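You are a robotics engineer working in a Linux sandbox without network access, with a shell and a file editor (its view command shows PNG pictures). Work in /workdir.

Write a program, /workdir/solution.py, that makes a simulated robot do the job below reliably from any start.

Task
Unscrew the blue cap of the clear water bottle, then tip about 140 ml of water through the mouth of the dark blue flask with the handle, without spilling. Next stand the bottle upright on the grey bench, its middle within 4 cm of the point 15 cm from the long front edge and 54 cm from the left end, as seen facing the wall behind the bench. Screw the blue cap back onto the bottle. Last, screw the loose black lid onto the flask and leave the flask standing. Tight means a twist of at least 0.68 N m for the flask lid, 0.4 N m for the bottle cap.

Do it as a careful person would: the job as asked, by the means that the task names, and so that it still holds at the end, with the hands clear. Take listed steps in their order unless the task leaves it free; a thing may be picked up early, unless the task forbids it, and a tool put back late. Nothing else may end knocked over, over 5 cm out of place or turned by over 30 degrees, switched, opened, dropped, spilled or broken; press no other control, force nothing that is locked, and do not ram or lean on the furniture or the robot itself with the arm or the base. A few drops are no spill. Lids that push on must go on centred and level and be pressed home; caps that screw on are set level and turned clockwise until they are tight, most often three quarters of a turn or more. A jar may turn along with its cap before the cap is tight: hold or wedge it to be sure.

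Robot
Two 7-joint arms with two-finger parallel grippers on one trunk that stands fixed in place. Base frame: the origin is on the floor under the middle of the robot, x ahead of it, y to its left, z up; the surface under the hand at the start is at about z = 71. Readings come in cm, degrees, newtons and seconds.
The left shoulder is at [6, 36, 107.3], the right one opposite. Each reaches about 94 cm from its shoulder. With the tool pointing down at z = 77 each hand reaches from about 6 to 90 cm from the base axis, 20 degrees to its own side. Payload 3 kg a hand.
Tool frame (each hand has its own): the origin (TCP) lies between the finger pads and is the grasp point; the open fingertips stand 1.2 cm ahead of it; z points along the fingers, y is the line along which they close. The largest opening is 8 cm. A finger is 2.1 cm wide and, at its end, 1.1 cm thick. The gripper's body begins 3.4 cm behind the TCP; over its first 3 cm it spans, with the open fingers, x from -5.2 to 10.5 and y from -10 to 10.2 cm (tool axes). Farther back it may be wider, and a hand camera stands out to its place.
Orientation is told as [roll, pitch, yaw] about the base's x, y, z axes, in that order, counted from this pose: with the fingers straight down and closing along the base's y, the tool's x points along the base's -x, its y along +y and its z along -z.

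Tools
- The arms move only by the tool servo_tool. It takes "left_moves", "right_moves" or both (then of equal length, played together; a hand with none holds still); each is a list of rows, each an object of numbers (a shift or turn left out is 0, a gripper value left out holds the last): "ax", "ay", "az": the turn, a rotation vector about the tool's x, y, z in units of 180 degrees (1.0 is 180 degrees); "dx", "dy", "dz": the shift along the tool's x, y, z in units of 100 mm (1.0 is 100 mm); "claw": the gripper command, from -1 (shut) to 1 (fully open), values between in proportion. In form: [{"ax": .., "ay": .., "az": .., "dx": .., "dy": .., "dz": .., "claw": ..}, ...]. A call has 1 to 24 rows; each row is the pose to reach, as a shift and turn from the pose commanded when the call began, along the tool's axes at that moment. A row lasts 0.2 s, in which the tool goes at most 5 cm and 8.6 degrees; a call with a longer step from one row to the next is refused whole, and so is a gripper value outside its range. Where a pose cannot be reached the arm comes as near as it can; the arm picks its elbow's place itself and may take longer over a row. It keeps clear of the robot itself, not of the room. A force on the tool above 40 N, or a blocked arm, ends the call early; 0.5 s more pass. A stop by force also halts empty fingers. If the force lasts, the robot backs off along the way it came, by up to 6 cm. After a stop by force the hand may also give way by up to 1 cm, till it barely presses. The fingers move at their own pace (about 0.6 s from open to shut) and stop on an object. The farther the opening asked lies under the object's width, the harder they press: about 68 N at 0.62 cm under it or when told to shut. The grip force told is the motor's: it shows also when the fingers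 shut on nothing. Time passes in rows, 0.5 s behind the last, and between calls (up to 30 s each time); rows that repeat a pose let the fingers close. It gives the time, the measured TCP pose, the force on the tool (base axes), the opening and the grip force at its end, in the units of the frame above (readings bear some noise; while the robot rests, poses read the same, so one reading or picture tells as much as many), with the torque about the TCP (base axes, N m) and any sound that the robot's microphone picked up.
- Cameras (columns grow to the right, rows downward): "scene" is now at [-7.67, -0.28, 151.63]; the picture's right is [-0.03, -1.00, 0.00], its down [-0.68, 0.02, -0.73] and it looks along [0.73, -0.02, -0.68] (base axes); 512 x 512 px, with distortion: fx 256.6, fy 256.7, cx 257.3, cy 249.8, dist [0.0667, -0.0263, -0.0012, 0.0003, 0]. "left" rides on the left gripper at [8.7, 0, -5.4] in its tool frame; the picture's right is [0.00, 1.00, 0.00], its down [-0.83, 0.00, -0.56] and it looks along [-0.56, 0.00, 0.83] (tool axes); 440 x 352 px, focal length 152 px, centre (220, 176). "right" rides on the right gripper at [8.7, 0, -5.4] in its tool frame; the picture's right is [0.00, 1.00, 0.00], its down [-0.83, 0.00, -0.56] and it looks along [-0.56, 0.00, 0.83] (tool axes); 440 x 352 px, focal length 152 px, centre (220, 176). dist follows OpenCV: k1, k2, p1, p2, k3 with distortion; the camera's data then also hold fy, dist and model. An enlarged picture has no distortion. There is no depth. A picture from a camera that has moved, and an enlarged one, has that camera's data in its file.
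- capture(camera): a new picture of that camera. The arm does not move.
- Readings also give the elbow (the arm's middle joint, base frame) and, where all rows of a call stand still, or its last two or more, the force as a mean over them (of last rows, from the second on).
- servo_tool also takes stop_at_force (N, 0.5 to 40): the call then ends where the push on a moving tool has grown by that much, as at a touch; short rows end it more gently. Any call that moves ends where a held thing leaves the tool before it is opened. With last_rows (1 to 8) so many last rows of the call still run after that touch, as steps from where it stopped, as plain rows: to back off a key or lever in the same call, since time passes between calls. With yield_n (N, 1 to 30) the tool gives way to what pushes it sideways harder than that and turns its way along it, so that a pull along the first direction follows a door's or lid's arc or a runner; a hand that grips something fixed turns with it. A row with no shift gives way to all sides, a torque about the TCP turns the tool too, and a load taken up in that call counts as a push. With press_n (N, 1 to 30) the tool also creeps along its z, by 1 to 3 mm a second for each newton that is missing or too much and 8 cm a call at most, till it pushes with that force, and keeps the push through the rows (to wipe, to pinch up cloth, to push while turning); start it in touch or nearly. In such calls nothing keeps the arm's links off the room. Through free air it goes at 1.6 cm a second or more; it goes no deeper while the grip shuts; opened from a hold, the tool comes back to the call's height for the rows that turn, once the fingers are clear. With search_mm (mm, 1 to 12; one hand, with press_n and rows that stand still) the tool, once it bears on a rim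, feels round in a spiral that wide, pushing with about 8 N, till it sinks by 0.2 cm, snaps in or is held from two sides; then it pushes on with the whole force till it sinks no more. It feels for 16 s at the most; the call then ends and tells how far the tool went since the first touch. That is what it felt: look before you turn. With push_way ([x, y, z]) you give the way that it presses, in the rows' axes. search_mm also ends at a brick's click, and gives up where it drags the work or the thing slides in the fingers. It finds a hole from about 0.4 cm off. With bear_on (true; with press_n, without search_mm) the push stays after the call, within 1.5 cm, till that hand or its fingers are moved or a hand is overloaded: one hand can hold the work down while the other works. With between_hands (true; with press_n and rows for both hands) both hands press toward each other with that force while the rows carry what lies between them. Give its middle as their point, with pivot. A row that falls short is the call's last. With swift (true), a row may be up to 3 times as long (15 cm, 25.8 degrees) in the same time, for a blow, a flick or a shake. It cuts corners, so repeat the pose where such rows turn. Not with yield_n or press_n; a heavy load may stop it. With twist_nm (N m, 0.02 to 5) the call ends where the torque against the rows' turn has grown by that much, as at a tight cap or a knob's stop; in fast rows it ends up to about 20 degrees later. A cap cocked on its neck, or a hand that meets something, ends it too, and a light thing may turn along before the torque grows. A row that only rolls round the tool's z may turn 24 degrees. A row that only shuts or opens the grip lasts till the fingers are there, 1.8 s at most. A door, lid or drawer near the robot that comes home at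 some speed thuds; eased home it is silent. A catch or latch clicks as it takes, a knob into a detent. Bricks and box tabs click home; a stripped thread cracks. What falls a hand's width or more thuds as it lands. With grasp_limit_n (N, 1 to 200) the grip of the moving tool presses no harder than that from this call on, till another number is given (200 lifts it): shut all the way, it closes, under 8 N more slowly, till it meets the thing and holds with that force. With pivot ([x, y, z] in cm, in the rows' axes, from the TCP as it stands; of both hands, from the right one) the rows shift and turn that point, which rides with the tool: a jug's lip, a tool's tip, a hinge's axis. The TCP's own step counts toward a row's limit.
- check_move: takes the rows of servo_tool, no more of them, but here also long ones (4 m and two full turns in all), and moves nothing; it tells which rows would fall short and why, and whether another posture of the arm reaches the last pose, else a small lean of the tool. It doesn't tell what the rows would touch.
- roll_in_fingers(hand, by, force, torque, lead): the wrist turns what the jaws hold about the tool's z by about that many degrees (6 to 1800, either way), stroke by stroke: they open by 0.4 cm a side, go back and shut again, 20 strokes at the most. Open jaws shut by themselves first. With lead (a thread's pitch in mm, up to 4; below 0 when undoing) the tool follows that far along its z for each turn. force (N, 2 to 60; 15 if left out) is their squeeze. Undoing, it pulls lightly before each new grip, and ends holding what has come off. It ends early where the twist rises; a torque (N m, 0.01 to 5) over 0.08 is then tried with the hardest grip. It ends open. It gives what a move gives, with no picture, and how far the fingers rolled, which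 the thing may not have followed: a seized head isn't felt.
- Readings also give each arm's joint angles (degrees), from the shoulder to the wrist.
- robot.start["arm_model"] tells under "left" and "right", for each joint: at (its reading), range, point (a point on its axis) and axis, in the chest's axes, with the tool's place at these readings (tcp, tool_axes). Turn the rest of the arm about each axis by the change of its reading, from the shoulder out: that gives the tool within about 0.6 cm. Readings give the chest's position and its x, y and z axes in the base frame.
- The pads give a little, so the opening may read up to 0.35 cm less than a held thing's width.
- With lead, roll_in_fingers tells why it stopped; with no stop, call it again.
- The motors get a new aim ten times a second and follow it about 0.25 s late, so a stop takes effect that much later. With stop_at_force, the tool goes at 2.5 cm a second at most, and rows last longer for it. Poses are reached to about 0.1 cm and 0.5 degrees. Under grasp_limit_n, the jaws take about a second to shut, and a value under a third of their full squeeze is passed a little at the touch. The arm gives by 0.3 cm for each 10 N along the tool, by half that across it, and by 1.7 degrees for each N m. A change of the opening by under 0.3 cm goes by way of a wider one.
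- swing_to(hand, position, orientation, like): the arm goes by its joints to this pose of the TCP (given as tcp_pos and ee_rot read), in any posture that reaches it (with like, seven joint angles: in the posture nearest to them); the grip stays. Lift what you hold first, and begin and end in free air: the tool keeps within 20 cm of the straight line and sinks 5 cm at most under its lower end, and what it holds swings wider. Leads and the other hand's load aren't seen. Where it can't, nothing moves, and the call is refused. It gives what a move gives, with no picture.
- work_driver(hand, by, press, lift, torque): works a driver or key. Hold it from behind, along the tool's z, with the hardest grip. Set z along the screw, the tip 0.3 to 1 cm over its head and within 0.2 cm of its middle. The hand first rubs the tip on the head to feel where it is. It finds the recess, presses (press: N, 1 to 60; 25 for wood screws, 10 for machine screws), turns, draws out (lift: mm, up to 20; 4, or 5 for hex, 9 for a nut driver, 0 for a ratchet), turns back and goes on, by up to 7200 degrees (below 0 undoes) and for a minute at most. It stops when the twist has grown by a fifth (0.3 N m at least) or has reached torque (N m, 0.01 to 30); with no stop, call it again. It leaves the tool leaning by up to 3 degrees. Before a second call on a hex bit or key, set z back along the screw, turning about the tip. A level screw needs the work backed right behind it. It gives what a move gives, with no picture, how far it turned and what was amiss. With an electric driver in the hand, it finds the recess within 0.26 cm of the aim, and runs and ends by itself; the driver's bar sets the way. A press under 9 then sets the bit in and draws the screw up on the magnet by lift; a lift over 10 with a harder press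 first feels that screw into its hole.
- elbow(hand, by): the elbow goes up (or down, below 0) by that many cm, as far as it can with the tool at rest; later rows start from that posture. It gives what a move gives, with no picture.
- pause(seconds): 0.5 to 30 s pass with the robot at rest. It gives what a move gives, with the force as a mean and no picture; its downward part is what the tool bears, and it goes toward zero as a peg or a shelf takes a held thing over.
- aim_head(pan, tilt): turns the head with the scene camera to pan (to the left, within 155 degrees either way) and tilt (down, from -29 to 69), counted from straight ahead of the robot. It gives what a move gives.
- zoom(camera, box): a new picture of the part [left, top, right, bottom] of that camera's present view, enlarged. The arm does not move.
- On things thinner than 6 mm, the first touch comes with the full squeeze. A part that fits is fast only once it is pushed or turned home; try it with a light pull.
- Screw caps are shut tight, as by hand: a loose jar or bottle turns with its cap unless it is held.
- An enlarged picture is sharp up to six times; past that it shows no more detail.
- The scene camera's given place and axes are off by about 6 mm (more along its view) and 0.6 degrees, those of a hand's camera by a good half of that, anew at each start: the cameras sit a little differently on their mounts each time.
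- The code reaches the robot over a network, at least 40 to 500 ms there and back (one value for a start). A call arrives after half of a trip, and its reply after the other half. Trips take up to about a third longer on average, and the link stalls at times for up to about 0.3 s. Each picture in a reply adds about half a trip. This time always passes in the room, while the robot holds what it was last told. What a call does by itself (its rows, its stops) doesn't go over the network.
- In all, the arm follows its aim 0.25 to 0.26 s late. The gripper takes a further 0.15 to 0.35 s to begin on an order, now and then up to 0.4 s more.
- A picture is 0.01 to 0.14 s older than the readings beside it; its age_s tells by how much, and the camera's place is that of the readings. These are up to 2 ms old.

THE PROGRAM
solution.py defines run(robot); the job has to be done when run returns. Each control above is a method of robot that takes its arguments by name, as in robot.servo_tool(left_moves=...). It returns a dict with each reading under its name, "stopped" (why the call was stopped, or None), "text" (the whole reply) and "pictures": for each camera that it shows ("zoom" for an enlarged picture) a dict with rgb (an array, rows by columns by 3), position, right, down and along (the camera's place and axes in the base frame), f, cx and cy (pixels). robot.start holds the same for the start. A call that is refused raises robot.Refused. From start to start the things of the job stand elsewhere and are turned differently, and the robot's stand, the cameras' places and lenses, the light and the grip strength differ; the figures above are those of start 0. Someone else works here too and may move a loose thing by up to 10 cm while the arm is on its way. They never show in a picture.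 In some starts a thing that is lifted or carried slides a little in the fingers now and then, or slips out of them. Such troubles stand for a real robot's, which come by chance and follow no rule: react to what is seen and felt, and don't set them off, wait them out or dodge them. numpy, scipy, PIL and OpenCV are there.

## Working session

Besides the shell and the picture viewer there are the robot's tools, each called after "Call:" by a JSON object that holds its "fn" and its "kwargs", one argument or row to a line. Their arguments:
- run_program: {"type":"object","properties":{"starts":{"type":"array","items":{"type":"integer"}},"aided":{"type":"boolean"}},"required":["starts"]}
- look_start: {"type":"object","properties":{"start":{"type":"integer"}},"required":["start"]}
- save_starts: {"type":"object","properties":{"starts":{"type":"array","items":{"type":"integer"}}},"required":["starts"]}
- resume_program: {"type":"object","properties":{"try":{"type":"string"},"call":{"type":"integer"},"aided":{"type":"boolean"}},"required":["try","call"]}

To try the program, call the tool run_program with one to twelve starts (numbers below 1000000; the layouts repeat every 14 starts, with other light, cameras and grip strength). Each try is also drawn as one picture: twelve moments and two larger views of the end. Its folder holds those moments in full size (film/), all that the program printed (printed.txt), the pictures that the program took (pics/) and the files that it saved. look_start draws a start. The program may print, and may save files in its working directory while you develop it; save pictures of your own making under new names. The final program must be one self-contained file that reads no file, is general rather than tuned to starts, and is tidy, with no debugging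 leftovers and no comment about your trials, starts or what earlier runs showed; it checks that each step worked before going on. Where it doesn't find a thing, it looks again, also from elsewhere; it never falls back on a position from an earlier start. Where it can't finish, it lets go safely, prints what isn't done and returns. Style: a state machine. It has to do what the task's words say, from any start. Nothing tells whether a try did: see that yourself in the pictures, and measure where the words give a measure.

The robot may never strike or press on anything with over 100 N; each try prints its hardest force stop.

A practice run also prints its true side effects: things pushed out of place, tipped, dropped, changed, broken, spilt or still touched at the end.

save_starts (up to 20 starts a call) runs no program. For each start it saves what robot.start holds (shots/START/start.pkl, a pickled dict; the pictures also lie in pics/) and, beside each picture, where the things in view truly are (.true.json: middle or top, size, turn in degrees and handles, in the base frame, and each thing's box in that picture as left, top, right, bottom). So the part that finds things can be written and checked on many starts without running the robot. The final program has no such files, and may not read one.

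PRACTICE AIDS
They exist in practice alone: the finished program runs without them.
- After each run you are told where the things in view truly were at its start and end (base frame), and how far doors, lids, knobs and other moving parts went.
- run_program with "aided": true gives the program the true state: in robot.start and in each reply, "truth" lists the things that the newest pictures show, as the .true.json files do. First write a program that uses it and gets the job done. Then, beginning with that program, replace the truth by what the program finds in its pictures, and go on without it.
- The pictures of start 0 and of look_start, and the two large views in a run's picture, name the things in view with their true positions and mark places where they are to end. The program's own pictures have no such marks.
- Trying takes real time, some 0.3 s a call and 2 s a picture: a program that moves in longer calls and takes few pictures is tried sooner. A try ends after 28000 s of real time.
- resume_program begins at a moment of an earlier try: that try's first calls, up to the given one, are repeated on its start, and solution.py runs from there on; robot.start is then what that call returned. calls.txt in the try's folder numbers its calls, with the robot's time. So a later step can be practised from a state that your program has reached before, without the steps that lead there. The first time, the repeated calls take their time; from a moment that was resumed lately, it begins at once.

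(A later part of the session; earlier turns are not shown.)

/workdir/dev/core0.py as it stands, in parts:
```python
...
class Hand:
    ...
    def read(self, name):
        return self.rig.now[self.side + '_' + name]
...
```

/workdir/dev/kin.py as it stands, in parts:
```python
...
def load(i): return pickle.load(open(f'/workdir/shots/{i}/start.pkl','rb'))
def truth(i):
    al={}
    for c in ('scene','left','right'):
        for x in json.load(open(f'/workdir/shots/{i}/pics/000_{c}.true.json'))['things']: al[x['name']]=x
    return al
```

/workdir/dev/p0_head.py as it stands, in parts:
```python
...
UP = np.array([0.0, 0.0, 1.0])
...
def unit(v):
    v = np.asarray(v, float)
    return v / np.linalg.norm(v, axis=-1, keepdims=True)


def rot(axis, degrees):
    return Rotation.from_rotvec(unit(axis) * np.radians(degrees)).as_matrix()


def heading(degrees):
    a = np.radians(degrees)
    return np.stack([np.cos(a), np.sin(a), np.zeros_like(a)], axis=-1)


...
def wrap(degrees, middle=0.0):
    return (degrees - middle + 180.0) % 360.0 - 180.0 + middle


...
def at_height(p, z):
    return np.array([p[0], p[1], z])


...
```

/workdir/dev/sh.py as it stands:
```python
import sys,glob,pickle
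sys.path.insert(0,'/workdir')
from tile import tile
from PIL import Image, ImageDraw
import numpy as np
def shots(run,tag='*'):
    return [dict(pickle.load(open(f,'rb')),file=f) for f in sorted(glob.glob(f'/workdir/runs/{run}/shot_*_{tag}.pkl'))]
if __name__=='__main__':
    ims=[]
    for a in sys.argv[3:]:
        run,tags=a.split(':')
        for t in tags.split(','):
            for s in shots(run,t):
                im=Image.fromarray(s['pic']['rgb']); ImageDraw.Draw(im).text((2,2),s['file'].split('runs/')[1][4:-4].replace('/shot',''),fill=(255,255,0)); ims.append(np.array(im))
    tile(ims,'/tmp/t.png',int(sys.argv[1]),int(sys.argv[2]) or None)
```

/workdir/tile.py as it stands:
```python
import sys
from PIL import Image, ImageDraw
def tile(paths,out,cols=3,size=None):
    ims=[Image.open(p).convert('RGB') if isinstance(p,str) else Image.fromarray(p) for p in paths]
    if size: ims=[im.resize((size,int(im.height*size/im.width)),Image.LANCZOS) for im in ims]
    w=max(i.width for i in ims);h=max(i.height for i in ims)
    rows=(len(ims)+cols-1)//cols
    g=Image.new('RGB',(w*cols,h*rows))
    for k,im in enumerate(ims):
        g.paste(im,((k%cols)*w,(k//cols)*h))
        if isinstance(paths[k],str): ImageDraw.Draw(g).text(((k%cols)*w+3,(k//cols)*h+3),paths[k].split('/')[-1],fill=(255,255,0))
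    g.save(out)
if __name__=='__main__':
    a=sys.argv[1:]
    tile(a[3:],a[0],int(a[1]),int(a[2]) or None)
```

```bash
cd /workdir/dev; cat > p1_vision.py <<'E'


# ---------------------------------------------------------------- seeing

# A round thing: its outline is that of these circles (radius, height over its reference point).
# It counts as seen when the given share of this outline lies on edges of the feature.
Shape = namedtuple('Shape', 'circles feature share')
RIM = Shape(((3.24, 0.0),), 'dark', 0.8)                                # from the flask's mouth
LID = Shape(((3.48, 0.0), (3.48, 1.8), (3.07, 2.62)), 'dark', 0.6)      # from the lid's foot
CAP = Shape(((1.63, -1.33), (1.63, -0.1), (1.54, 0.0)), 'blue', 0.7)    # from the cap's top
CAPPED = Shape(((1.62, -1.85),) + CAP.circles, 'blue', 0.75)            # the cap and the ring
RING = Shape(((1.63, -0.06), (1.63, 0.06)), 'blue', 0.7)                # the ring on the open neck

Fit = namedtuple('Fit', 'place axis share')


def camera_of(picture):
    return np.array(picture['position']), np.column_stack([picture['right'], picture['down'], picture['along']])


class View:
    """An enlarged picture with its camera, corrected by the known error of the camera's mount."""

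    def __init__(self, picture, mount):
        self.given = camera_of(picture)
        self.position, self.axes = self.mounted(mount)
        self.f, self.centre = picture['f'], np.array([picture['cx'], picture['cy']]) - 0.5
        r, g, b = np.moveaxis(cv2.GaussianBlur(picture['rgb'].astype(np.float32), (0, 0), 0.8), 2, 0)
        self.size = np.array(r.shape[::-1])
        self.features = {'dark': -np.log((r + g + b) / 3 + 25) / 0.45,
                         'blue': (b - np.maximum(r, g) - 0.5 * np.abs(g - r)) / (b + 25) / 0.22}

    def mounted(self, mount):
        position, axes = self.given
        return position + axes @ mount[:3], axes @ Rotation.from_rotvec(mount[3:]).as_matrix()

    def project(self, points):
        d = (points - self.position) @ self.axes
        return self.centre + self.f * d[..., :2] / np.maximum(d[..., 2:], 1e-3)

    def shows(self, pixels):
        return ((pixels >= 1) & (pixels <= self.size - 2)).all(axis=-1)

    def sample(self, feature, pixels):
        """The feature at these pixels; a step of 1 is a plain edge."""
        flat = np.clip(pixels, -9, 9999).reshape(-1, pixels.shape[-2], 2).astype(np.float32)
        parts = [cv2.remap(self.features[feature], flat[i:i + 30000], None, cv2.INTER_LINEAR,
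                           borderMode=cv2.BORDER_REPLICATE) for i in range(0, len(flat), 30000)]
        return np.concatenate(parts).reshape(pixels.shape[:-1])

    def contrast(self, feature, inside, outside):
        """How much more of the feature the inside points show than their partners: -1 to 1."""
        a, b = self.project(inside), self.project(outside)
        step = np.clip(self.sample(feature, a) - self.sample(feature, b), -1.0, 1.0)
        return np.where(self.shows(a) & self.shows(b), step, 0.0)


def search(view, shape, middle, reach, count=3):
    """The best matches of an upright shape on a level grid round middle."""
    step = 0.15 if shape is RING and reach < 5 else 0.3 if reach < 15 else 0.5
    line = np.arange(-reach, reach + step / 2, step)
    places = middle + np.stack(np.broadcast_arrays(line[:, None], line, 0.0), axis=-1).reshape(-1, 3)
    places = places[view.shows(view.project(places))]
    if not len(places):
        return []
    away = unit((places - view.position) * [1, 1, 0] + 1e-9)[:, None]
    angles = np.radians(np.arange(7.5, 360, 15))[:, None]
    outward = np.cos(angles) * away + np.sin(angles) * np.cross(UP, away)
    radii, heights = np.array(shape.circles).T
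    edge = places[:, None] + np.where(np.cos(angles) > 0, heights.max(), heights.min()) * UP
    inside = edge + (radii.max() - (0.12 if shape is RING else 0.6)) * outward
    score = view.contrast(shape.feature, inside, edge + (radii.max() + 0.45) * outward).mean(axis=1)
    if shape in (RIM, LID):     # under the flask's mouth there is its dark wall, under the lid there is none
        wall = view.project(places[:, None] - 2.0 * away - np.array([[5.0], [8.0], [11.0], [14.0]]) * UP)
        light = np.percentile(view.sample('dark', view.project(edge + 5.0 * outward)), 25, axis=1)[:, None]
        if shape is RIM:
            score -= 0.15 * ((view.sample('dark', wall) - light < 1.0) & view.shows(wall)).sum(axis=1)
    matches = []
    while len(matches) < count and score.max() > 0.25:
        matches.append(places[np.argmax(score)])
        score[np.linalg.norm(places - matches[-1], axis=1) < radii.max()] = 0.0
    return matches


def outline(pixels, count=120):
    """Evenly spread points on the convex outline of these pixels, and their outward normals."""
    hull = cv2.convexHull(pixels.astype(np.float32))[:, 0].astype(float)
    edges = np.roll(hull, -1, axis=0) - hull
    lengths = np.linalg.norm(edges, axis=1)
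    ends = np.cumsum(lengths)
    marks = (np.arange(count) + 0.5) * ends[-1] / count
    k = np.searchsorted(ends, marks)
    points = hull[k] + edges[k] * (1 - (ends[k] - marks) / lengths[k])[:, None]
    normals = unit(edges[k][:, ::-1] * [1, -1])
    return points, normals * np.sign(((points - hull.mean(axis=0)) * normals).sum())


def fit(view, shape, place, axis=UP, hinge=None, pinch=None, slack=0.5, depth_slack=0.5):
    """Fits the shape's outline to the picture's edges, within about slack of the given place.

    The shape may also turn about the line hinge, and be pressed oval along the line pinch.
    """
    ray = unit(place - view.position)
    scale = view.f / max((place - view.position) @ view.axes[:, 2], 1.0)
    side = unit(np.cross(axis, [0.6, 0.8, 0.01]))
    circle = heading(np.arange(0.0, 360.0, 4.0)) @ np.array([side, np.cross(axis, side), axis])
    model = np.concatenate([r * circle + h * axis for r, h in shape.circles])

    def turn(x):
        return np.eye(3) if hinge is None else rot(hinge, 20 * x[3])

    def drawn(x):
        pressed = model if pinch is None else model - 0.2 * x[4] * np.outer(model @ pinch, pinch)
        return view.project(place + x[:3] + pressed @ turn(x).T)

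    def misses(x, normals, reached):
        return (normals @ drawn(x).T).max(axis=1) - reached

    def cost(x, normals, reached, give):
        miss = misses(x, normals, reached) / give
        return np.r_[miss / np.sqrt(1 + miss ** 2), x[:3] @ ray / depth_slack, x[:3] / 2, x[3:]]

    x = np.zeros(5)
    for width in (slack, 0.6 * slack, 0.15, 0.08):
        points, normals = outline(drawn(x))
        points, normals = points[view.shows(points)], normals[view.shows(points)]
        if len(points) < 30:
            return Fit(place, axis, 0.0)
        span = max(width * scale, 2.5)
        offsets = np.arange(-span - 1.5, span + 1.6, 0.25)
        profile = view.sample(shape.feature, points[:, None] + offsets[:, None] * normals[:, None])
        drop = profile[:, :-12] - profile[:, 12:]
        best = np.argmax(drop * (1 - 0.4 * (offsets[6:-6] / span) ** 2), axis=1)
        strong = drop[np.arange(len(best)), best] > 0.3
        if strong.sum() < 20:
            return Fit(place, axis, 0.0)
        normals = normals[strong]
        reached = (points[strong] * normals).sum(axis=1) + offsets[6:-6][best[strong]]
        x = least_squares(cost, x, args=(normals, reached, max(span / 4, 0.8)), x_scale=0.1, max_nfev=12).x
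    on_edge = np.abs(misses(x, normals, reached)) < max(0.06 * scale, 1.0)
    return Fit(place + x[:3], turn(x) @ axis, on_edge.sum() / 120)


def best_fit(view, shape, guesses, **options):
    """The fit with the most outline on edges, or None if none has enough."""
    best = None
    for guess in guesses:
        for slack in (0.5, 0.2):
            found = fit(view, shape, guess, slack=slack, **options)
            if found.share >= (best.share if best else shape.share):
                best = found
            if found.share > 0.95:
                return found
    return best


def mount_error(views, places):
    """From sightings of one still thing: the camera's error on its mount, the thing's place, the worst misfit."""
    seen = [(p - v.position) @ v.axes for v, p in zip(views, places)]

    def misses(x):
        out = []
        for view, s in zip(views, seen):
            position, axes = view.mounted(x[:6])
            miss, ray = (x[6:9] - position) @ axes - s * (1 + x[9]), unit(s)
            out.append(np.r_[(miss - (miss @ ray) * ray) / 0.015, miss @ ray / 0.08])
        return np.concatenate(out)

    spread = np.array([0.3, 0.3, 0.3, 0.006, 0.006, 0.006])
    x = least_squares(lambda x: np.r_[misses(x), x[:6] / spread, x[9] / 0.005],
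                      np.r_[np.zeros(6), np.mean(places, axis=0), 0.0], x_scale='jac').x
    return x[:6], x[6:9], float(np.abs(misses(x)).max())


def handle_bearing(views, mouth):
    """The way that the flask's handle points, or None if it doesn't stand out."""
    bearings = np.arange(-180.0, 180.0, 3.0)
    out, across = heading(bearings)[:, None], heading(bearings + 90)[:, None]
    radii, depths = np.array([[4.4, 2.0], [5.2, 2.0], [6.0, 2.2], [6.8, 3.2], [6.8, 4.5], [6.8, 6.0]]).T[..., None]
    tube = mouth + radii * out - depths * UP
    score = np.zeros(len(bearings))
    for view in views:
        for aside in (across, UP, unit(out + UP)):
            both = [view.contrast('dark', tube, tube + s * 1.4 * aside) for s in (-1, 1)]
            score += np.maximum(np.minimum(*both), 0.0).mean(axis=1)
    score = sum(np.roll(score, k) for k in (-1, 0, 1)) / 3 / len(views)
    best = int(np.argmax(score))
    rival = score[np.abs(wrap(bearings - bearings[best])) > 30].max()
    return float(bearings[best]) if score[best] > max(0.2, 1.5 * rival) else None


def first_edge(view, start, way, offsets):
    """Going from start along way on the bench: (how far, how plain) the first straight edge across it is."""
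    steps = np.arange(0.0, 80.0, 0.2)
    pixels = view.project(start + steps[:, None] * heading(way) + offsets[:, None, None] * heading(way - 90))
    dark, shown = view.sample('dark', pixels), view.shows(pixels)
    change = np.abs(dark[:, 3:] - dark[:, :-3]) * (shown[:, 3:] & shown[:, :-3])
    plain = np.percentile(cv2.dilate(change, np.ones((1, 3))), 30, axis=0)
    hits = np.flatnonzero(plain > 0.3)
    if not len(hits):
        return None, 0.0
    return steps[hits[0]] + 0.5, np.percentile(change[:, hits[0]:hits[0] + 10], 30, axis=0).max()


def bench_corner(view, inside):
    """From a point on the bench: its front left corner and the bearing of its depth, or None."""
    tries = [(first_edge(view, inside, yaw + 180, np.arange(8.0, 34.0)), yaw) for yaw in np.arange(-10.0, 10.1, 1.0)]
    (front, plain), yaw = max(tries, key=lambda t: t[0][1])
    if front is None:
        return None
    on_edge = inside - front * heading(yaw) + 10.0 * heading(yaw + 90)
    left, _ = first_edge(view, on_edge, yaw + 90, np.arange(2.0, 20.0))
    return None if left is None else (on_edge + left * heading(yaw + 90), yaw)
E
python3 - <<'E'
import re
s=open('/workdir/dev/p1_vision.py').read()
a=s.index("    if shape in (RIM, LID):"); b=s.index("    matches = []")
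s=s[:a]+"""    if shape is RIM:            # the flask's dark wall must show under its mouth
        wall = view.project(places[:, None] - 2.0 * away - np.array([[5.0], [8.0], [11.0], [14.0]]) * UP)
        light = np.percentile(view.sample('dark', view.project(edge + 5.0 * outward)), 25, axis=1)[:, None]
        score -= 0.15 * ((view.sample('dark', wall) - light < 1.0) & view.shows(wall)).sum(axis=1)
"""+s[b:]
open('/workdir/dev/p1_vision.py','w').write(s)
E
cat > t6.py <<'E'
import time,sys,pickle,kin
exec(open('p0_head.py').read()+open('p1_vision.py').read())
from sh import shots,tile
np.set_printoptions(precision=2,suppress=True,linewidth=170)
Z=np.zeros(6)
def faxis(T):
    t=T['flask']; c=np.array(t['centre'])-2.1*heading(t['yaw']); c[2]=88; return c
for run in ('008_start0','008_start4','008_start5'):
    V=[];P=[]
    for s in shots(run,'calib'):
        v=View(s['pic'],Z); F=faxis(s['truth']); t=time.time()
        f=best_fit(v,RIM,search(v,RIM,F+[1,-1,0],3))
        if f: V.append(v);P.append(f.place)
        print(run,f and (f.place-F,round(f.share,2)),round(time.time()-t,2))
    m,p,w=mount_error(V,P); print(m,p-F,w,handle_bearing(V,p),handle_bearing(V[:1],p),handle_bearing(V[1:4],p),s['truth']['flask']['yaw'])
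    s=shots(run,'things')[0]; v=View(s['pic'],Z); T=s['truth']; fr=np.array(T['bench front']['top'])
    for sh,X in ((RIM,faxis(T)),(CAPPED,np.array(T['bottle cap']['centre'])+.7*UP),(LID,fr+[-1,-21.9,0])):
        t=time.time(); g=search(v,sh,at_height([62,2],X[2]),40); f=best_fit(v,sh,g); print('  scene',f and (f.place-X,round(f.share,2)),[round(fit(v,sh,x).share,2) for x in g],round(time.time()-t,2))
for i in range(20):
    s=kin.load(i); T=kin.truth(i); fr=np.array(T['bench front']['top'])
    v=View(s['pictures']['left'],Z); t=time.time(); r=bench_corner(v,at_height(T['water bottle']['centre'],71))
    print(i,r and (r[0]-fr-[-13,70,0],r[1]),round(time.time()-t,2))
E
python3 t6.py
```

```text
008_start0 (array([0.04, 0.03, 0.91]), np.float64(1.0)) 0.07
008_start0 (array([-0.07, -0.12,  0.64]), np.float64(1.0)) 0.07
008_start0 (array([-0.01,  0.09,  0.6 ]), np.float64(1.0)) 0.08
008_start0 (array([0.13, 0.08, 0.68]), np.float64(1.0)) 0.07
008_start0 (array([0.06, 0.15, 0.57]), np.float64(1.0)) 0.09
008_start0 (array([-0.13,  0.12,  0.74]), np.float64(1.0)) 0.05
008_start0 None 0.32
[ 0.06 -0.04  0.3   0.01 -0.    0.01] [0.09 0.09 0.15] 1.0669740737857254 12.0 12.0 12.0 13.0
  scene (array([-0.7 ,  0.07,  0.13]), np.float64(0.89)) [np.float64(0.85), np.float64(0.19), np.float64(0.16)] 1.88
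  scene (array([-1.87, -0.3 ,  0.73]), np.float64(1.0)) [np.float64(1.0), np.float64(0.29), np.float64(0.45)] 0.64
  scene (array([ 0.09, -0.2 , -0.84]), np.float64(0.98)) [np.float64(0.98), np.float64(0.52), np.float64(0.38)] 0.77
008_start4 (array([-0.27,  0.27, -0.04]), np.float64(1.0)) 0.07
008_start4 (array([-0.06,  0.39, -0.18]), np.float64(1.0)) 0.07
008_start4 (array([ 0.12,  0.21, -0.19]), np.float64(1.0)) 0.07
008_start4 (array([-0.25,  0.01, -0.26]), np.float64(1.0)) 0.07
008_start4 (array([ 0.03, -0.1 , -0.23]), np.float64(1.0)) 0.07
008_start4 (array([-0.04, -0.14, -0.02]), np.float64(1.0)) 0.07
008_start4 (array([-0.38, -0.04, -0.05]), np.float64(1.0)) 0.06
[-0.12  0.19 -0.53  0.   -0.01  0.  ] [-0.03  0.1   0.13] 1.0912061733893115 141.0 144.0 144.0 140.0
  scene (array([-0.82, -0.39, -0.98]), np.float64(0.9)) [np.float64(0.8), np.float64(0.32), np.float64(0.47)] 1.3
  scene (array([-0.86, -0.7 , -1.  ]), np.float64(1.0)) [np.float64(1.0), np.float64(0.57), np.float64(0.25)] 0.75
  scene (array([-0.53, -0.55, -1.49]), np.float64(0.96)) [np.float64(0.96), np.float64(0.28), np.float64(0.36)] 1.02
008_start5 (array([-0.04, -0.11,  0.22]), np.float64(1.0)) 0.05
008_start5 (array([-0.01, -0.09,  0.12]), np.float64(1.0)) 0.05
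008_start5 (array([-0.04, -0.19,  0.14]), np.float64(1.0)) 0.05
008_start5 (array([-0.16, -0.06,  0.12]), np.float64(1.0)) 0.05
008_start5 (array([-0.17, -0.19,  0.12]), np.float64(1.0)) 0.07
008_start5 (array([-0.24, -0.16,  0.31]), np.float64(1.0)) 0.05
008_start5 (array([-0.21, -0.08,  0.33]), np.float64(1.0)) 0.06
[-0.02 -0.09 -0.13  0.   -0.    0.  ] [-0.06 -0.13  0.02] 1.0986343444754418 -105.0 -105.0 -102.0 -105.0
  scene (array([ 1.12,  0.55, -0.59]), np.float64(0.88)) [np.float64(0.88), np.float64(0.45), np.float64(0.15)] 1.17
  scene (array([ 0.39,  0.54, -0.18]), np.float64(1.0)) [np.float64(1.0), np.float64(0.61), np.float64(0.28)] 0.5
  scene (array([ 0.9 ,  0.17, -0.31]), np.float64(0.95)) [np.float64(0.95), np.float64(0.55), np.float64(0.32)] 0.81
0 (array([ 0.4, -0.6,  0. ]), np.float64(0.0)) 0.04
1 None 0.06
2 None 0.05
3 (array([0.4, 0.3, 0. ]), np.float64(0.0)) 0.05
4 (array([0.8, 0.5, 0. ]), np.float64(0.0)) 0.05
5 None 0.05
6 (array([ 0.6, -0.7,  0. ]), np.float64(0.0)) 0.06
7 None 0.06
8 None 0.05
9 None 0.05
10 (array([ 1.37, -0.32,  0.  ]), np.float64(-1.0)) 0.05
11 (array([ 0.5, -0.8,  0. ]), np.float64(0.0)) 0.07
12 None 0.07
13 (array([ 0.9, -1.7,  0. ]), np.float64(0.0)) 0.07
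14 None 0.06
15 (array([0.8, 0. , 0. ]), np.float64(0.0)) 0.06
16 (array([ 0.5, -0.5,  0. ]), np.float64(0.0)) 0.07
17 (array([ 0.8, -0.3,  0. ]), np.float64(0.0)) 0.06
18 (array([1. , 0.1, 0. ]), np.float64(0.0)) 0.07
19 None 0.06
```

```bash
cd /workdir/dev; python3 - <<'E'
import kin
from sh import shots,tile
ims=[kin.load(i)['pictures']['left']['rgb'] for i in (1,2,5,7,8,9)]+[s['pic']['rgb'] for s in shots('008_start0','calib')][3::3]
tile(ims,'/tmp/t.png',4,440)
E
```

```text
(no output)
```

View /tmp/t.png

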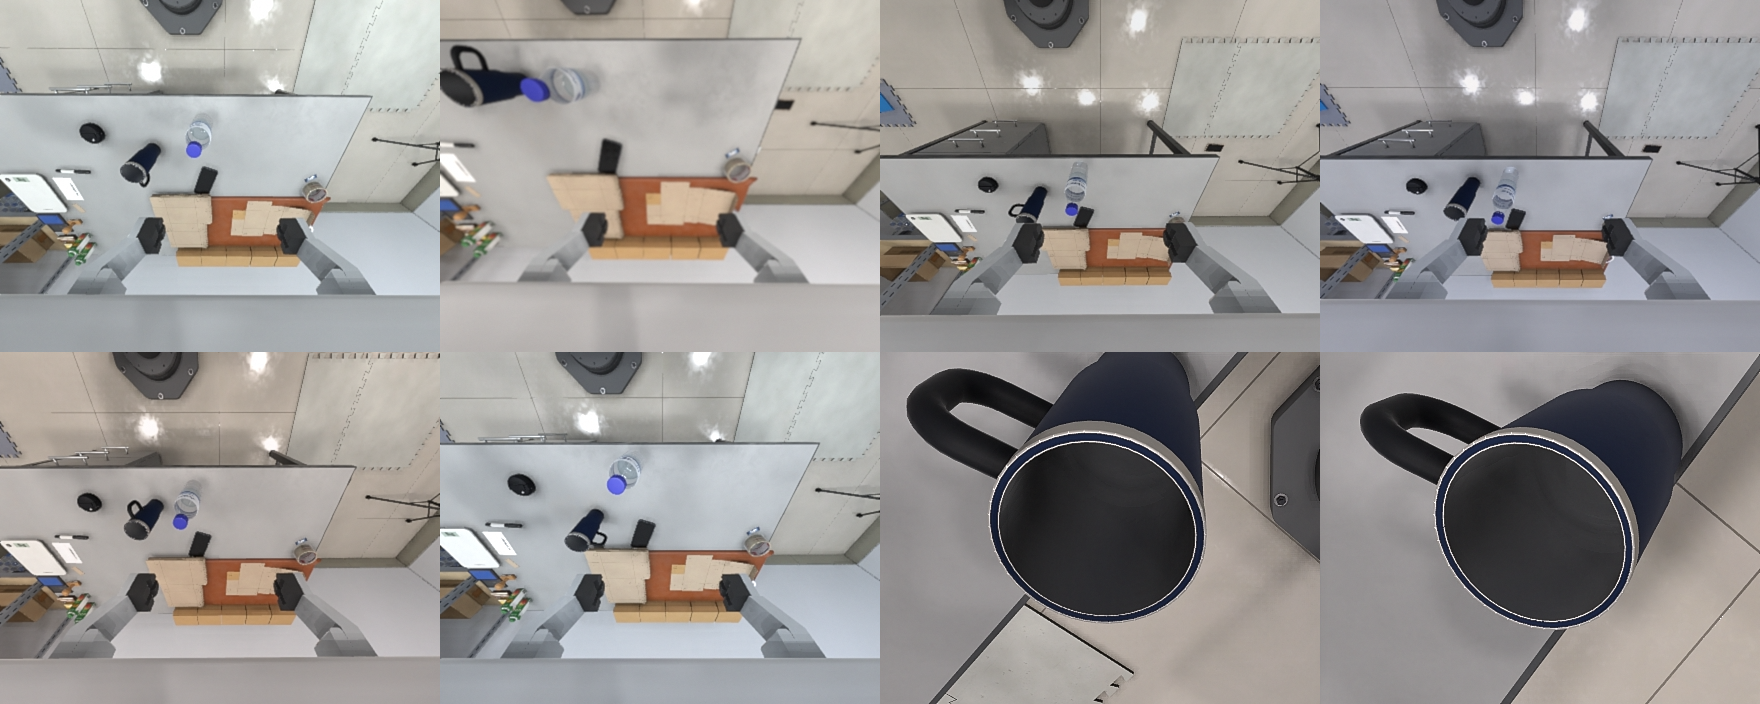

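```bash
cd /workdir/dev; python3 - <<'E'
s=open('/workdir/dev/p1_vision.py').read()
old="""        best = np.argmax(drop * (1 - 0.4 * (offsets[6:-6] / span) ** 2), axis=1)
"""
new="""        if shape is RIM:        # a bright line runs inside the rim: of plain edges, take the outer one
            peaks = drop >= cv2.dilate(drop, np.ones((1, 9)))
            best = np.argmax(peaks * (np.minimum(drop, 0.6) + 0.1 * offsets[6:-6] / span), axis=1)
        else:
            best = np.argmax(drop * (1 - 0.4 * (offsets[6:-6] / span) ** 2), axis=1)
"""
assert old in s
open('/workdir/dev/p1_vision.py','w').write(s.replace(old,new))
E
cat > t7.py <<'E'
import time,sys,pickle,kin
exec(open('p0_head.py').read()+open('p1_vision.py').read())
from sh import shots,tile
np.set_printoptions(precision=2,suppress=True,linewidth=170,legacy='1.25')
Z=np.zeros(6)
def faxis(T):
    t=T['flask']; c=np.array(t['centre'])-2.1*heading(t['yaw']); c[2]=88; return c
def P(f,X): return f and (f.place-X,round(f.share,2),f.axis)
for run in ('008_start0','008_start4','008_start5'):
    V=[];Q=[];sh=[]
    for s in shots(run,'calib'):
        v=View(s['pic'],Z); F=faxis(s['truth'])
        f=best_fit(v,RIM,search(v,RIM,F+[1,-1,0],3)); sh.append(f and round(f.share,2))
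        if f: V.append(v);Q.append(f.place)
    m,p,w=mount_error(V,Q); print(run,sh,m,p-F,round(w,1))
    s=shots(run,'things')[0]; v=View(s['pic'],Z); X=faxis(s['truth']); print('  scene',P(best_fit(v,RIM,search(v,RIM,at_height([62,2],88),40)),X))
    for tag in ('handle','right0','flasknear','flaskheld','flaskput','rimheld'):
        s=shots(run,tag)[0]; v=View(s['pic'],m); X=faxis(s['truth']); g=search(v,RIM,X+[1,1,0],3); print('  ',tag,P(best_fit(v,RIM,g),X),[round(fit(v,RIM,x).share,2) for x in g],handle_bearing([v],X),s['truth']['flask']['yaw'])
    for tag,shape,name,dz in [('capfar',CAPPED,'bottle cap',0.7),('capnear',CAPPED,'bottle cap',.7),('capgrip',CAPPED,'bottle cap',.7),('capdone',CAPPED,'bottle cap',.7),('capheld',CAP,'bottle cap',.7),('ringfar',RING,'water bottle',10),('lidfar',LID,'flask lid',-1.8),('lidmid',LID,'flask lid',-1.8),('lidnear',LID,'flask lid',-1.8),('lidheld',LID,'flask lid',-1.8),('lidboth',LID,'flask lid',-1.8),('liddone',LID,'flask lid',-1.8)]:
        for s in shots(run,tag):
            if s['cam']!='right': continue
            v=View(s['pic'],m); t=s['truth'][name]; X=np.array(t['centre'])+dz*UP; o={}
            if shape is RING: o=dict(pinch=heading(20))
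            if 'held' in tag or 'both' in tag: o=dict(hinge=np.array(s['pic']['right'])); g=[X+[.2,.2,.2]]
            else: g=search(v,shape,X+[1,-1,0],3)
            print('  ',tag,P(best_fit(v,shape,g,**o),X),t['tilt'])
E
python3 t7.py
```

```text
008_start0 [1.0, 1.0, 1.0, 1.0, 1.0, 1.0, 1.0] [ 0.05 -0.05  0.3   0.01 -0.    0.01] [0.09 0.09 0.14] 1.1
  scene None
   handle (array([-0.  , -0.  ,  0.31]), 1.0, array([0., 0., 1.])) [1.0] 15.0 13.0
   right0 (array([ 0.67,  0.52, -1.  ]), 0.92, array([0., 0., 1.])) [0.92] 15.0 13.0
   flasknear (array([0.07, 0.1 , 0.09]), 1.0, array([0., 0., 1.])) [1.0, 0.11] 135.0 13.0
   flaskheld None [0.21, 0.17, 0.18] None 13.0
   flaskput (array([0.04, 0.09, 0.24]), 1.0, array([0., 0., 1.])) [1.0] 0.0 0.0
   rimheld None [0.12, 0.16] None 0.0
   capfar (array([ 0.07, -0.04, -0.09]), 0.96, array([0., 0., 1.])) 0
   capnear (array([ 0.07,  0.02, -0.1 ]), 0.95, array([0., 0., 1.])) 0
   capgrip (array([ 0.16, -0.  , -0.14]), 0.96, array([0., 0., 1.])) 0
   capdone (array([ 0.19, -0.01, -0.07]), 0.9, array([0., 0., 1.])) 1
   capheld (array([-0.06,  0.  , -0.04]), 1.0, array([0.02, 0.01, 1.  ])) 1
   ringfar (array([0.02, 0.06, 0.01]), 1.0, array([0., 0., 1.])) 0
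   lidfar (array([ 0.07, -0.04,  0.05]), 0.86, array([0., 0., 1.])) 0
   lidmid (array([0.04, 0.05, 0.11]), 0.86, array([0., 0., 1.])) 0
   lidnear (array([0.03, 0.06, 0.09]), 0.79, array([0., 0., 1.])) 0
   lidheld (array([ 0.06,  0.08, -0.01]), 0.74, array([ 0.  , -0.01,  1.  ])) 0
   lidheld (array([0.03, 0.05, 0.07]), 0.6, array([-0.01, -0.01,  1.  ])) 1
   lidboth None 1
   liddone (array([0.07, 0.02, 0.03]), 0.82, array([0., 0., 1.])) 0
008_start4 [1.0, 1.0, 1.0, 1.0, 1.0, 1.0, 1.0] [-0.12  0.19 -0.53  0.   -0.01  0.  ] [-0.03  0.1   0.13] 1.1
  scene None
   handle (array([-0.17, -0.03,  0.45]), 1.0, array([0., 0., 1.])) [1.0] 141.0 140.0
   right0 (array([ 0.54,  0.55, -1.03]), 0.98, array([0., 0., 1.])) [0.98] 138.0 140.0
   flasknear (array([-0.08,  0.12,  0.17]), 1.0, array([0., 0., 1.])) [1.0] None 140.0
   flaskheld None [0.13, 0.15, 0.0] None 140.0
   flaskput (array([-0.06, -0.07,  0.29]), 1.0, array([0., 0., 1.])) [1.0] None -110.0
   rimheld None [0.52, 0.11] -81.0 -115.0
   capfar (array([0.  , 0.07, 0.02]), 0.96, array([0., 0., 1.])) 0
   capnear (array([0.07, 0.07, 0.01]), 1.0, array([0., 0., 1.])) 0
   capgrip (array([ 0.13, -0.02, -0.06]), 0.94, array([0., 0., 1.])) 1
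   capdone (array([ 0.02,  0.02, -0.03]), 0.98, array([0., 0., 1.])) 0
   capheld (array([-0.01,  0.12,  0.11]), 1.0, array([0., 0., 1.])) 0
   ringfar (array([0.02, 0.1 , 0.12]), 1.0, array([0., 0., 1.])) 0
   lidfar (array([ 0.05, -0.01,  0.08]), 0.84, array([0., 0., 1.])) 0
   lidmid (array([0.  , 0.03, 0.11]), 0.89, array([0., 0., 1.])) 0
   lidnear (array([-0.  ,  0.04,  0.16]), 0.87, array([0., 0., 1.])) 0
   lidheld (array([0.06, 0.06, 0.06]), 0.74, array([-0.  , -0.01,  1.  ])) 0
   lidheld (array([-0.06,  0.02,  0.05]), 0.78, array([0., 0., 1.])) 0
   lidboth (array([0.02, 0.06, 0.07]), 0.62, array([0., 0., 1.])) 0
   liddone (array([0.14, 0.14, 0.04]), 0.86, array([0., 0., 1.])) 0
008_start5 [1.0, 1.0, 1.0, 1.0, 1.0, 1.0, 1.0] [-0.02 -0.09 -0.13  0.   -0.    0.  ] [-0.06 -0.13  0.02] 1.1
  scene None
   handle (array([-0.18, -0.17,  0.32]), 1.0, array([0., 0., 1.])) [1.0] -105.0 -105.0
   right0 (array([ 0.58,  0.23, -1.03]), 0.99, array([0., 0., 1.])) [0.99] -102.0 -105.0
   flasknear (array([-0.07, -0.17,  0.01]), 1.0, array([0., 0., 1.])) [1.0] -45.0 -105.0
   flaskheld (array([-0.09, -0.24,  0.68]), 0.92, array([0., 0., 1.])) [0.92, 0.31, 0.11] None -105.0
   flaskput (array([-0.01, -0.14,  0.17]), 1.0, array([0., 0., 1.])) [1.0] None -110.0
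   rimheld None [0.28, 0.0] None -114.0
   capfar (array([ 0.14, -0.04, -0.03]), 1.0, array([0., 0., 1.])) 0
   capnear (array([ 0.1 , -0.07, -0.07]), 0.93, array([0., 0., 1.])) 0
   capgrip None 0
   capdone (array([0.09, 0.04, 0.03]), 0.87, array([0., 0., 1.])) 1
   capheld (array([ 0.01,  0.02, -0.13]), 1.0, array([-0.  , -0.01,  1.  ])) 1
   ringfar (array([ 0.13,  0.38, -0.09]), 1.0, array([0., 0., 1.])) 1
   lidfar (array([ 0.12, -0.21, -0.04]), 0.89, array([0., 0., 1.])) 0
   lidmid (array([ 0.02, -0.11, -0.01]), 0.9, array([0., 0., 1.])) 0
   lidnear (array([-0.  , -0.07,  0.  ]), 0.88, array([0., 0., 1.])) 0
   lidheld None 0
   lidheld None 1
   lidboth None 0
   liddone (array([-0.04, -0.32, -0.07]), 0.99, array([0., 0., 1.])) 1
```

```bash
cd /workdir/dev; python3 - <<'E'
s=open('/workdir/dev/p1_vision.py').read()
s=s.replace("if shape is RIM:        # a bright line runs inside the rim: of plain edges, take the outer one","if shape is RIM and scale > 12:     # a bright line shows inside the rim: take the outer plain edge")
s=s.replace("RIM = Shape(((3.24, 0.0),)","RIM = Shape(((3.27, 0.0),)")
s=s.replace("def best_fit(view, shape, guesses, **options):","def best_fit(view, shape, guesses, share=None, **options):").replace("(best.share if best else shape.share)","(best.share if best else share or shape.share)")
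open('/workdir/dev/p1_vision.py','w').write(s)
E
cat > p0_head.py <<'E'
"""Open a water bottle, pour from it into a flask, and close both again.

The left hand holds the bottle and the flask from the side. The right hand works the cap and the
lid from above, and its camera does the fine measuring. Lengths are in cm, angles in degrees.
"""
from collections import Counter, namedtuple

import cv2
import numpy as np
from scipy.optimize import least_squares
from scipy.spatial.transform import Rotation

POUR_ML = 140.0
GOAL_FROM_FRONT, GOAL_FROM_LEFT = 15.0, 54.0
BENCH = 71.0

UP = np.array([0.0, 0.0, 1.0])
DOWN = np.diag([-1.0, 1.0, -1.0])           # the tool's axes with the fingers straight down
SHOULDER = np.array([6.0, -36.0, 107.3])    # of the right arm


# ---------------------------------------------------------------- geometry

def unit(v):
    v = np.asarray(v, float)
    return v / np.linalg.norm(v, axis=-1, keepdims=True)


def rot(axis, degrees):
    return Rotation.from_rotvec(unit(axis) * np.radians(degrees)).as_matrix()


def heading(degrees):
    a = np.radians(degrees)
    return np.stack([np.cos(a), np.sin(a), np.zeros_like(a)], axis=-1)


def bearing(v):
    return float(np.degrees(np.arctan2(v[1], v[0])))


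def wrap(degrees, middle=0.0):
    return (degrees - middle + 180.0) % 360.0 - 180.0 + middle


def apart(a, b):
    """The distance of two points as seen from above."""
    return float(np.hypot(a[0] - b[0], a[1] - b[1]))


def at_height(p, z):
    return np.array([p[0], p[1], z])


def from_above(yaw, lean=0.0):
    """Tool axes with the fingers down, leaning toward yaw; the camera looks that way."""
    return rot(UP, yaw) @ rot([0, 1, 0], -lean) @ DOWN


def from_side(yaw, roll=0.0):
    """Tool axes with the fingers level and pointing to yaw; unrolled, the camera is on top."""
    return rot(heading(yaw), roll) @ np.column_stack([UP, heading(yaw - 90), heading(yaw)])


def yaw_of(R):
    """The yaw of a tool that comes from above."""
    return bearing(R[:, 1]) - 90.0


def swivel(p, R):
    """How far the right hand is turned from looking away from its shoulder."""
    return wrap(yaw_of(R) - bearing(p - SHOULDER), 45.0)


def in_reach(p, R):
    """Whether the right arm is long enough for this pose."""
    to_wrist = p - 20.7 * R[:, 2] - SHOULDER
    along = to_wrist @ R[:, 2]
    return np.hypot(along, np.linalg.norm(to_wrist - along * R[:, 2]) - 8.8) < 70.3


def drawn_in(p, R):
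    """The point p, drawn toward the right shoulder as far as the arm needs."""
    while not in_reach(p, R) and apart(p, SHOULDER) > 40:
        p = p - 0.5 * heading(bearing(p - SHOULDER))
    return p


def stroke(p, lean):
    """The least and the greatest yaw of the right hand, leaning so, as it turns a thing at p."""
    away = bearing(p - SHOULDER)
    if lean == 0:
        return (away - 90, away + 180) if in_reach(p + UP, from_above(away)) else (away, away)
    half = max([0] + [y for y in range(0, 71, 5) if in_reach(p + UP, from_above(away + y, lean))])
    return away - half, away + half


def least_lean(points):
    """The least lean that leaves the right hand a long stroke at all these points, or None."""
    spans = {lean: min(np.ptp(stroke(p, lean)) for p in points) for lean in (0, 20, 30, 40, 48)}
    lean = max(spans, key=lambda lean: min(spans[lean], 110))
    return lean if spans[lean] >= 70 else None


# The open hand as balls (x, y, z, radius) in its tool frame.
HAND_BALLS = np.array([(0, y, 0.2, 1.1) for y in (-4.5, 4.5)] + [(0, y, -2.3, 1.3) for y in (-5.3, 5.3)]
                      + [(0, y, z, 3.0) for y in (-7.4, -3.7, 0, 3.7, 7.4) for z in (-6.2, -8.5)]
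                      + [(8.9, 0, -6, 2.0), (5.5, 0, -8, 1.3), (0, 0, -14, 6.0), (0, 0, -20, 6.0)])


def clearance(p, R, posts):
    """The least gap between the open hand and upright posts, each given as (top, radius)."""
    balls = p + HAND_BALLS[:, :3] @ R.T
    gaps = [np.hypot(np.maximum(np.linalg.norm((balls - top)[:, :2], axis=1) - radius, 0),
                     np.maximum(balls[:, 2] - top[2], 0)) - HAND_BALLS[:, 3] for top, radius in posts]
    return float(np.min(gaps))


def eased(steps):
    """Shares of a way that is this many full steps long, with a gentle start and end."""
    count = np.arange(int(steps) + 3)
    sizes = np.minimum(np.minimum(count + 1, len(count) - count), 3)
    return np.cumsum(sizes) / sizes.sum()
E
cat > p2_hand.py <<'E'


# ---------------------------------------------------------------- moving

class Setback(Exception):
    """A step did not work out, and is to be tried anew."""


class Stuck(Exception):
    """The job can't go on."""


class Rig:
    """The robot, with its latest readings and its cameras."""

    def __init__(self, robot):
        self.robot, self.now = robot, robot.start
        self.lenses = dict(robot.start['pictures'])
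        self.mounts = {camera: np.zeros(6) for camera in self.lenses}
        self.hands = {side: Hand(self, side) for side in ('left', 'right')}

    def call(self, control, **arguments):
        reply = getattr(self.robot, control)(**arguments)
        if 'left_tcp_pos' in reply:
            self.now = reply
        return reply

    def aim_head(self, pan, tilt):
        self.call('aim_head', pan=pan, tilt=tilt)
        self.lenses['scene'] = self.call('capture', camera='scene')['pictures']['scene']

    def look(self, camera, point, radius):
        """An enlarged view of a ball of this radius round the point."""
        lens = self.lenses[camera]
        position, axes = camera_of(lens) if camera == 'scene' else self.hands[camera].camera()
        d = (point - position) @ axes
        depth = max(d[2], 1.0)
        size = np.array(lens['rgb'].shape[1::-1], float)
        half = size * np.clip(lens['f'] * radius * np.linalg.norm(d) / depth ** 2 / size[1], 1 / 12, 1 / 2)
        middle = np.clip(np.array([lens['cx'], lens['cy']]) + lens['f'] * d[:2] / depth, half, size - half)
        reply = self.call('zoom', camera=camera, box=[int(v) for v in np.r_[middle - half, middle + half]])
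        return View(reply['pictures']['zoom'], self.mounts[camera])


class Hand:
    """One arm, moved to poses (TCP, tool axes) in the base frame."""

    def __init__(self, rig, side):
        self.rig, self.side = rig, side
        (p, R), (position, axes) = self.pose(), camera_of(rig.lenses[side])
        self.camera_in_tool = R.T @ (position - p), R.T @ axes

    def read(self, name):
        return self.rig.now[f'{self.side}_{name}']

    def pose(self):
        turn = Rotation.from_euler('xyz', self.read('ee_rot'), degrees=True).as_matrix()
        return np.array(self.read('tcp_pos')), turn @ DOWN

    def camera(self):
        p, R = self.pose()
        return p + R @ self.camera_in_tool[0], R @ self.camera_in_tool[1]

    def holds(self, least, most):
        return least < self.read('finger_gap') < most and self.read('grip_force') > 5

    def weight(self):
        """What the hand bore, in N, over the standing rows of the latest call."""
        return -self.read('mean force')[2]

    def play(self, poses, gap=None, **options):
        """Goes through the poses; tells whether the stop that the options ask for came first."""
        p0, R0 = self.pose()
        for part in np.array_split(np.arange(len(poses)), -(-len(poses) // 24)):
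            rows = []
            for p, R in (poses[i] for i in part):
                values = np.r_[R0.T @ (p - p0) / 10, Rotation.from_matrix(R0.T @ R).as_rotvec() / np.pi]
                rows.append(dict(zip(('dx', 'dy', 'dz', 'ax', 'ay', 'az'), map(float, values))))
                if gap is not None:
                    rows[-1]['claw'] = gap / 4 - 1
            stopped = self.rig.call('servo_tool', **{f'{self.side}_moves': rows}, **options)['stopped']
            if stopped and not {'stop_at_force', 'twist_nm', 'search_mm'} & set(options):
                raise Setback(stopped)
            if stopped:
                return True
            p0, R0 = poses[part[-1]]
        return False

    def move(self, p=None, R=None, step=4.5, **options):
        """Goes straight to a pose; the right hand turns the way that its wrist allows."""
        p0, R0 = self.pose()
        p, R = p0 if p is None else p, R0 if R is None else R
        spin = 0.0
        if self.side == 'right':
            spin = swivel(p, R) - swivel(p0, R0) + wrap(bearing(p - SHOULDER) - bearing(p0 - SHOULDER))
        rest = Rotation.from_matrix(rot(UP, -spin) @ R @ R0.T).as_rotvec()
        steps = max(np.linalg.norm(p - p0) / step, (abs(spin) + np.degrees(np.linalg.norm(rest))) / 8)
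        return self.play([(p0 + (p - p0) * s, rot(UP, spin * s) @ Rotation.from_rotvec(rest * s).as_matrix() @ R0)
                          for s in eased(steps)], **options)

    def shift(self, by, **options):
        return self.move(self.pose()[0] + by, **options)

    def rise(self, height):
        p, R = self.pose()
        if p[2] < height - 0.5:
            self.move(drawn_in(at_height(p, height), R) if self.side == 'right' else at_height(p, height))

    def travel(self, p, R, height, **options):
        """Goes to a pose over the things on the bench, at this height or more."""
        self.rise(height)
        if p[2] < height - 0.5:
            above = at_height(p, height)
            self.move(drawn_in(above, R) if self.side == 'right' else above, R, **options)
        self.move(p, R, **options)
        if np.linalg.norm(self.pose()[0] - p) > 2.0:
            raise Setback(f'the {self.side} hand fell short of its aim')

    def turn(self, centre, degrees, rise=0.0, pace=8.0, **options):
        """Turns about the upright line through centre, counter-clockwise as seen from above."""
        p0, R0 = self.pose()
        count = int(abs(degrees) / (pace if R0[2, 2] < -0.999 else min(pace, 8.0))) + 1
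        turns = [(rot(UP, degrees * s), rise * s) for s in np.arange(1, count + 1) / count]
        return self.play([(centre + T @ (p0 - centre) + h * UP, T @ R0) for T, h in turns], **options)

    def open(self, gap=8.0):
        self.play([self.pose()], gap=gap)

    def shut(self, force=200.0):
        self.play([self.pose()], gap=0.0, grasp_limit_n=force)
E
cat > p3_job.py <<'E'


# ---------------------------------------------------------------- the job

STANDING = {RIM: BENCH + 17.0, LID: BENCH, CAPPED: BENCH + 23.35, RING: BENCH + 21.5, CAP: BENCH + 1.4}
NAMES = {RIM: 'flask', LID: 'lid', CAPPED: 'bottle', RING: 'open bottle', CAP: 'cap'}
RIGHT_OVERHEAD, LEFT_OVERHEAD = BENCH + 28.5, BENCH + 37.0      # the hands pass over everything here
LOOKOUTS = [{'left': (52, 54, 116), 'right': (48, -32, 114)},
            {'left': (42, 36, 120), 'right': (58, -14, 118)},
            {'left': (60, 68, 112), 'right': (38, -42, 112)}]

BOTTLE_YAW, POUR_YAW, FLASK_YAW = -70.0, -55.0, -65.0           # the ways that the left fingers point
BOTTLE_GRIP_HEIGHT, FLASK_GRIP_HEIGHT = 10.0, 12.5
RING_TO_FOOT, RING_TO_MOUTH, NECK_RADIUS = 21.5, 1.5, 1.3
NEWTONS_PER_ML, ML_PER_DEGREE = 0.00981, 22.0
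# At each tilt of the bottle, how far its lip stays before and above the middle of the flask's mouth.
LIP_TILT = (0.0, 30.0, 55.0, 70.0, 80.0, 87.0, 95.0, 110.0)
LIP_BACK = (15.0, 10.0, 4.5, 0.8, 0.4, 0.3, 0.3, 0.3)
LIP_HEIGHT = (9.0, 8.5, 6.5, 4.2, 2.8, 1.9, 1.6, 1.6)

# A thing that screws on: its shape alone and in place, and the shape of its seat; its height over the
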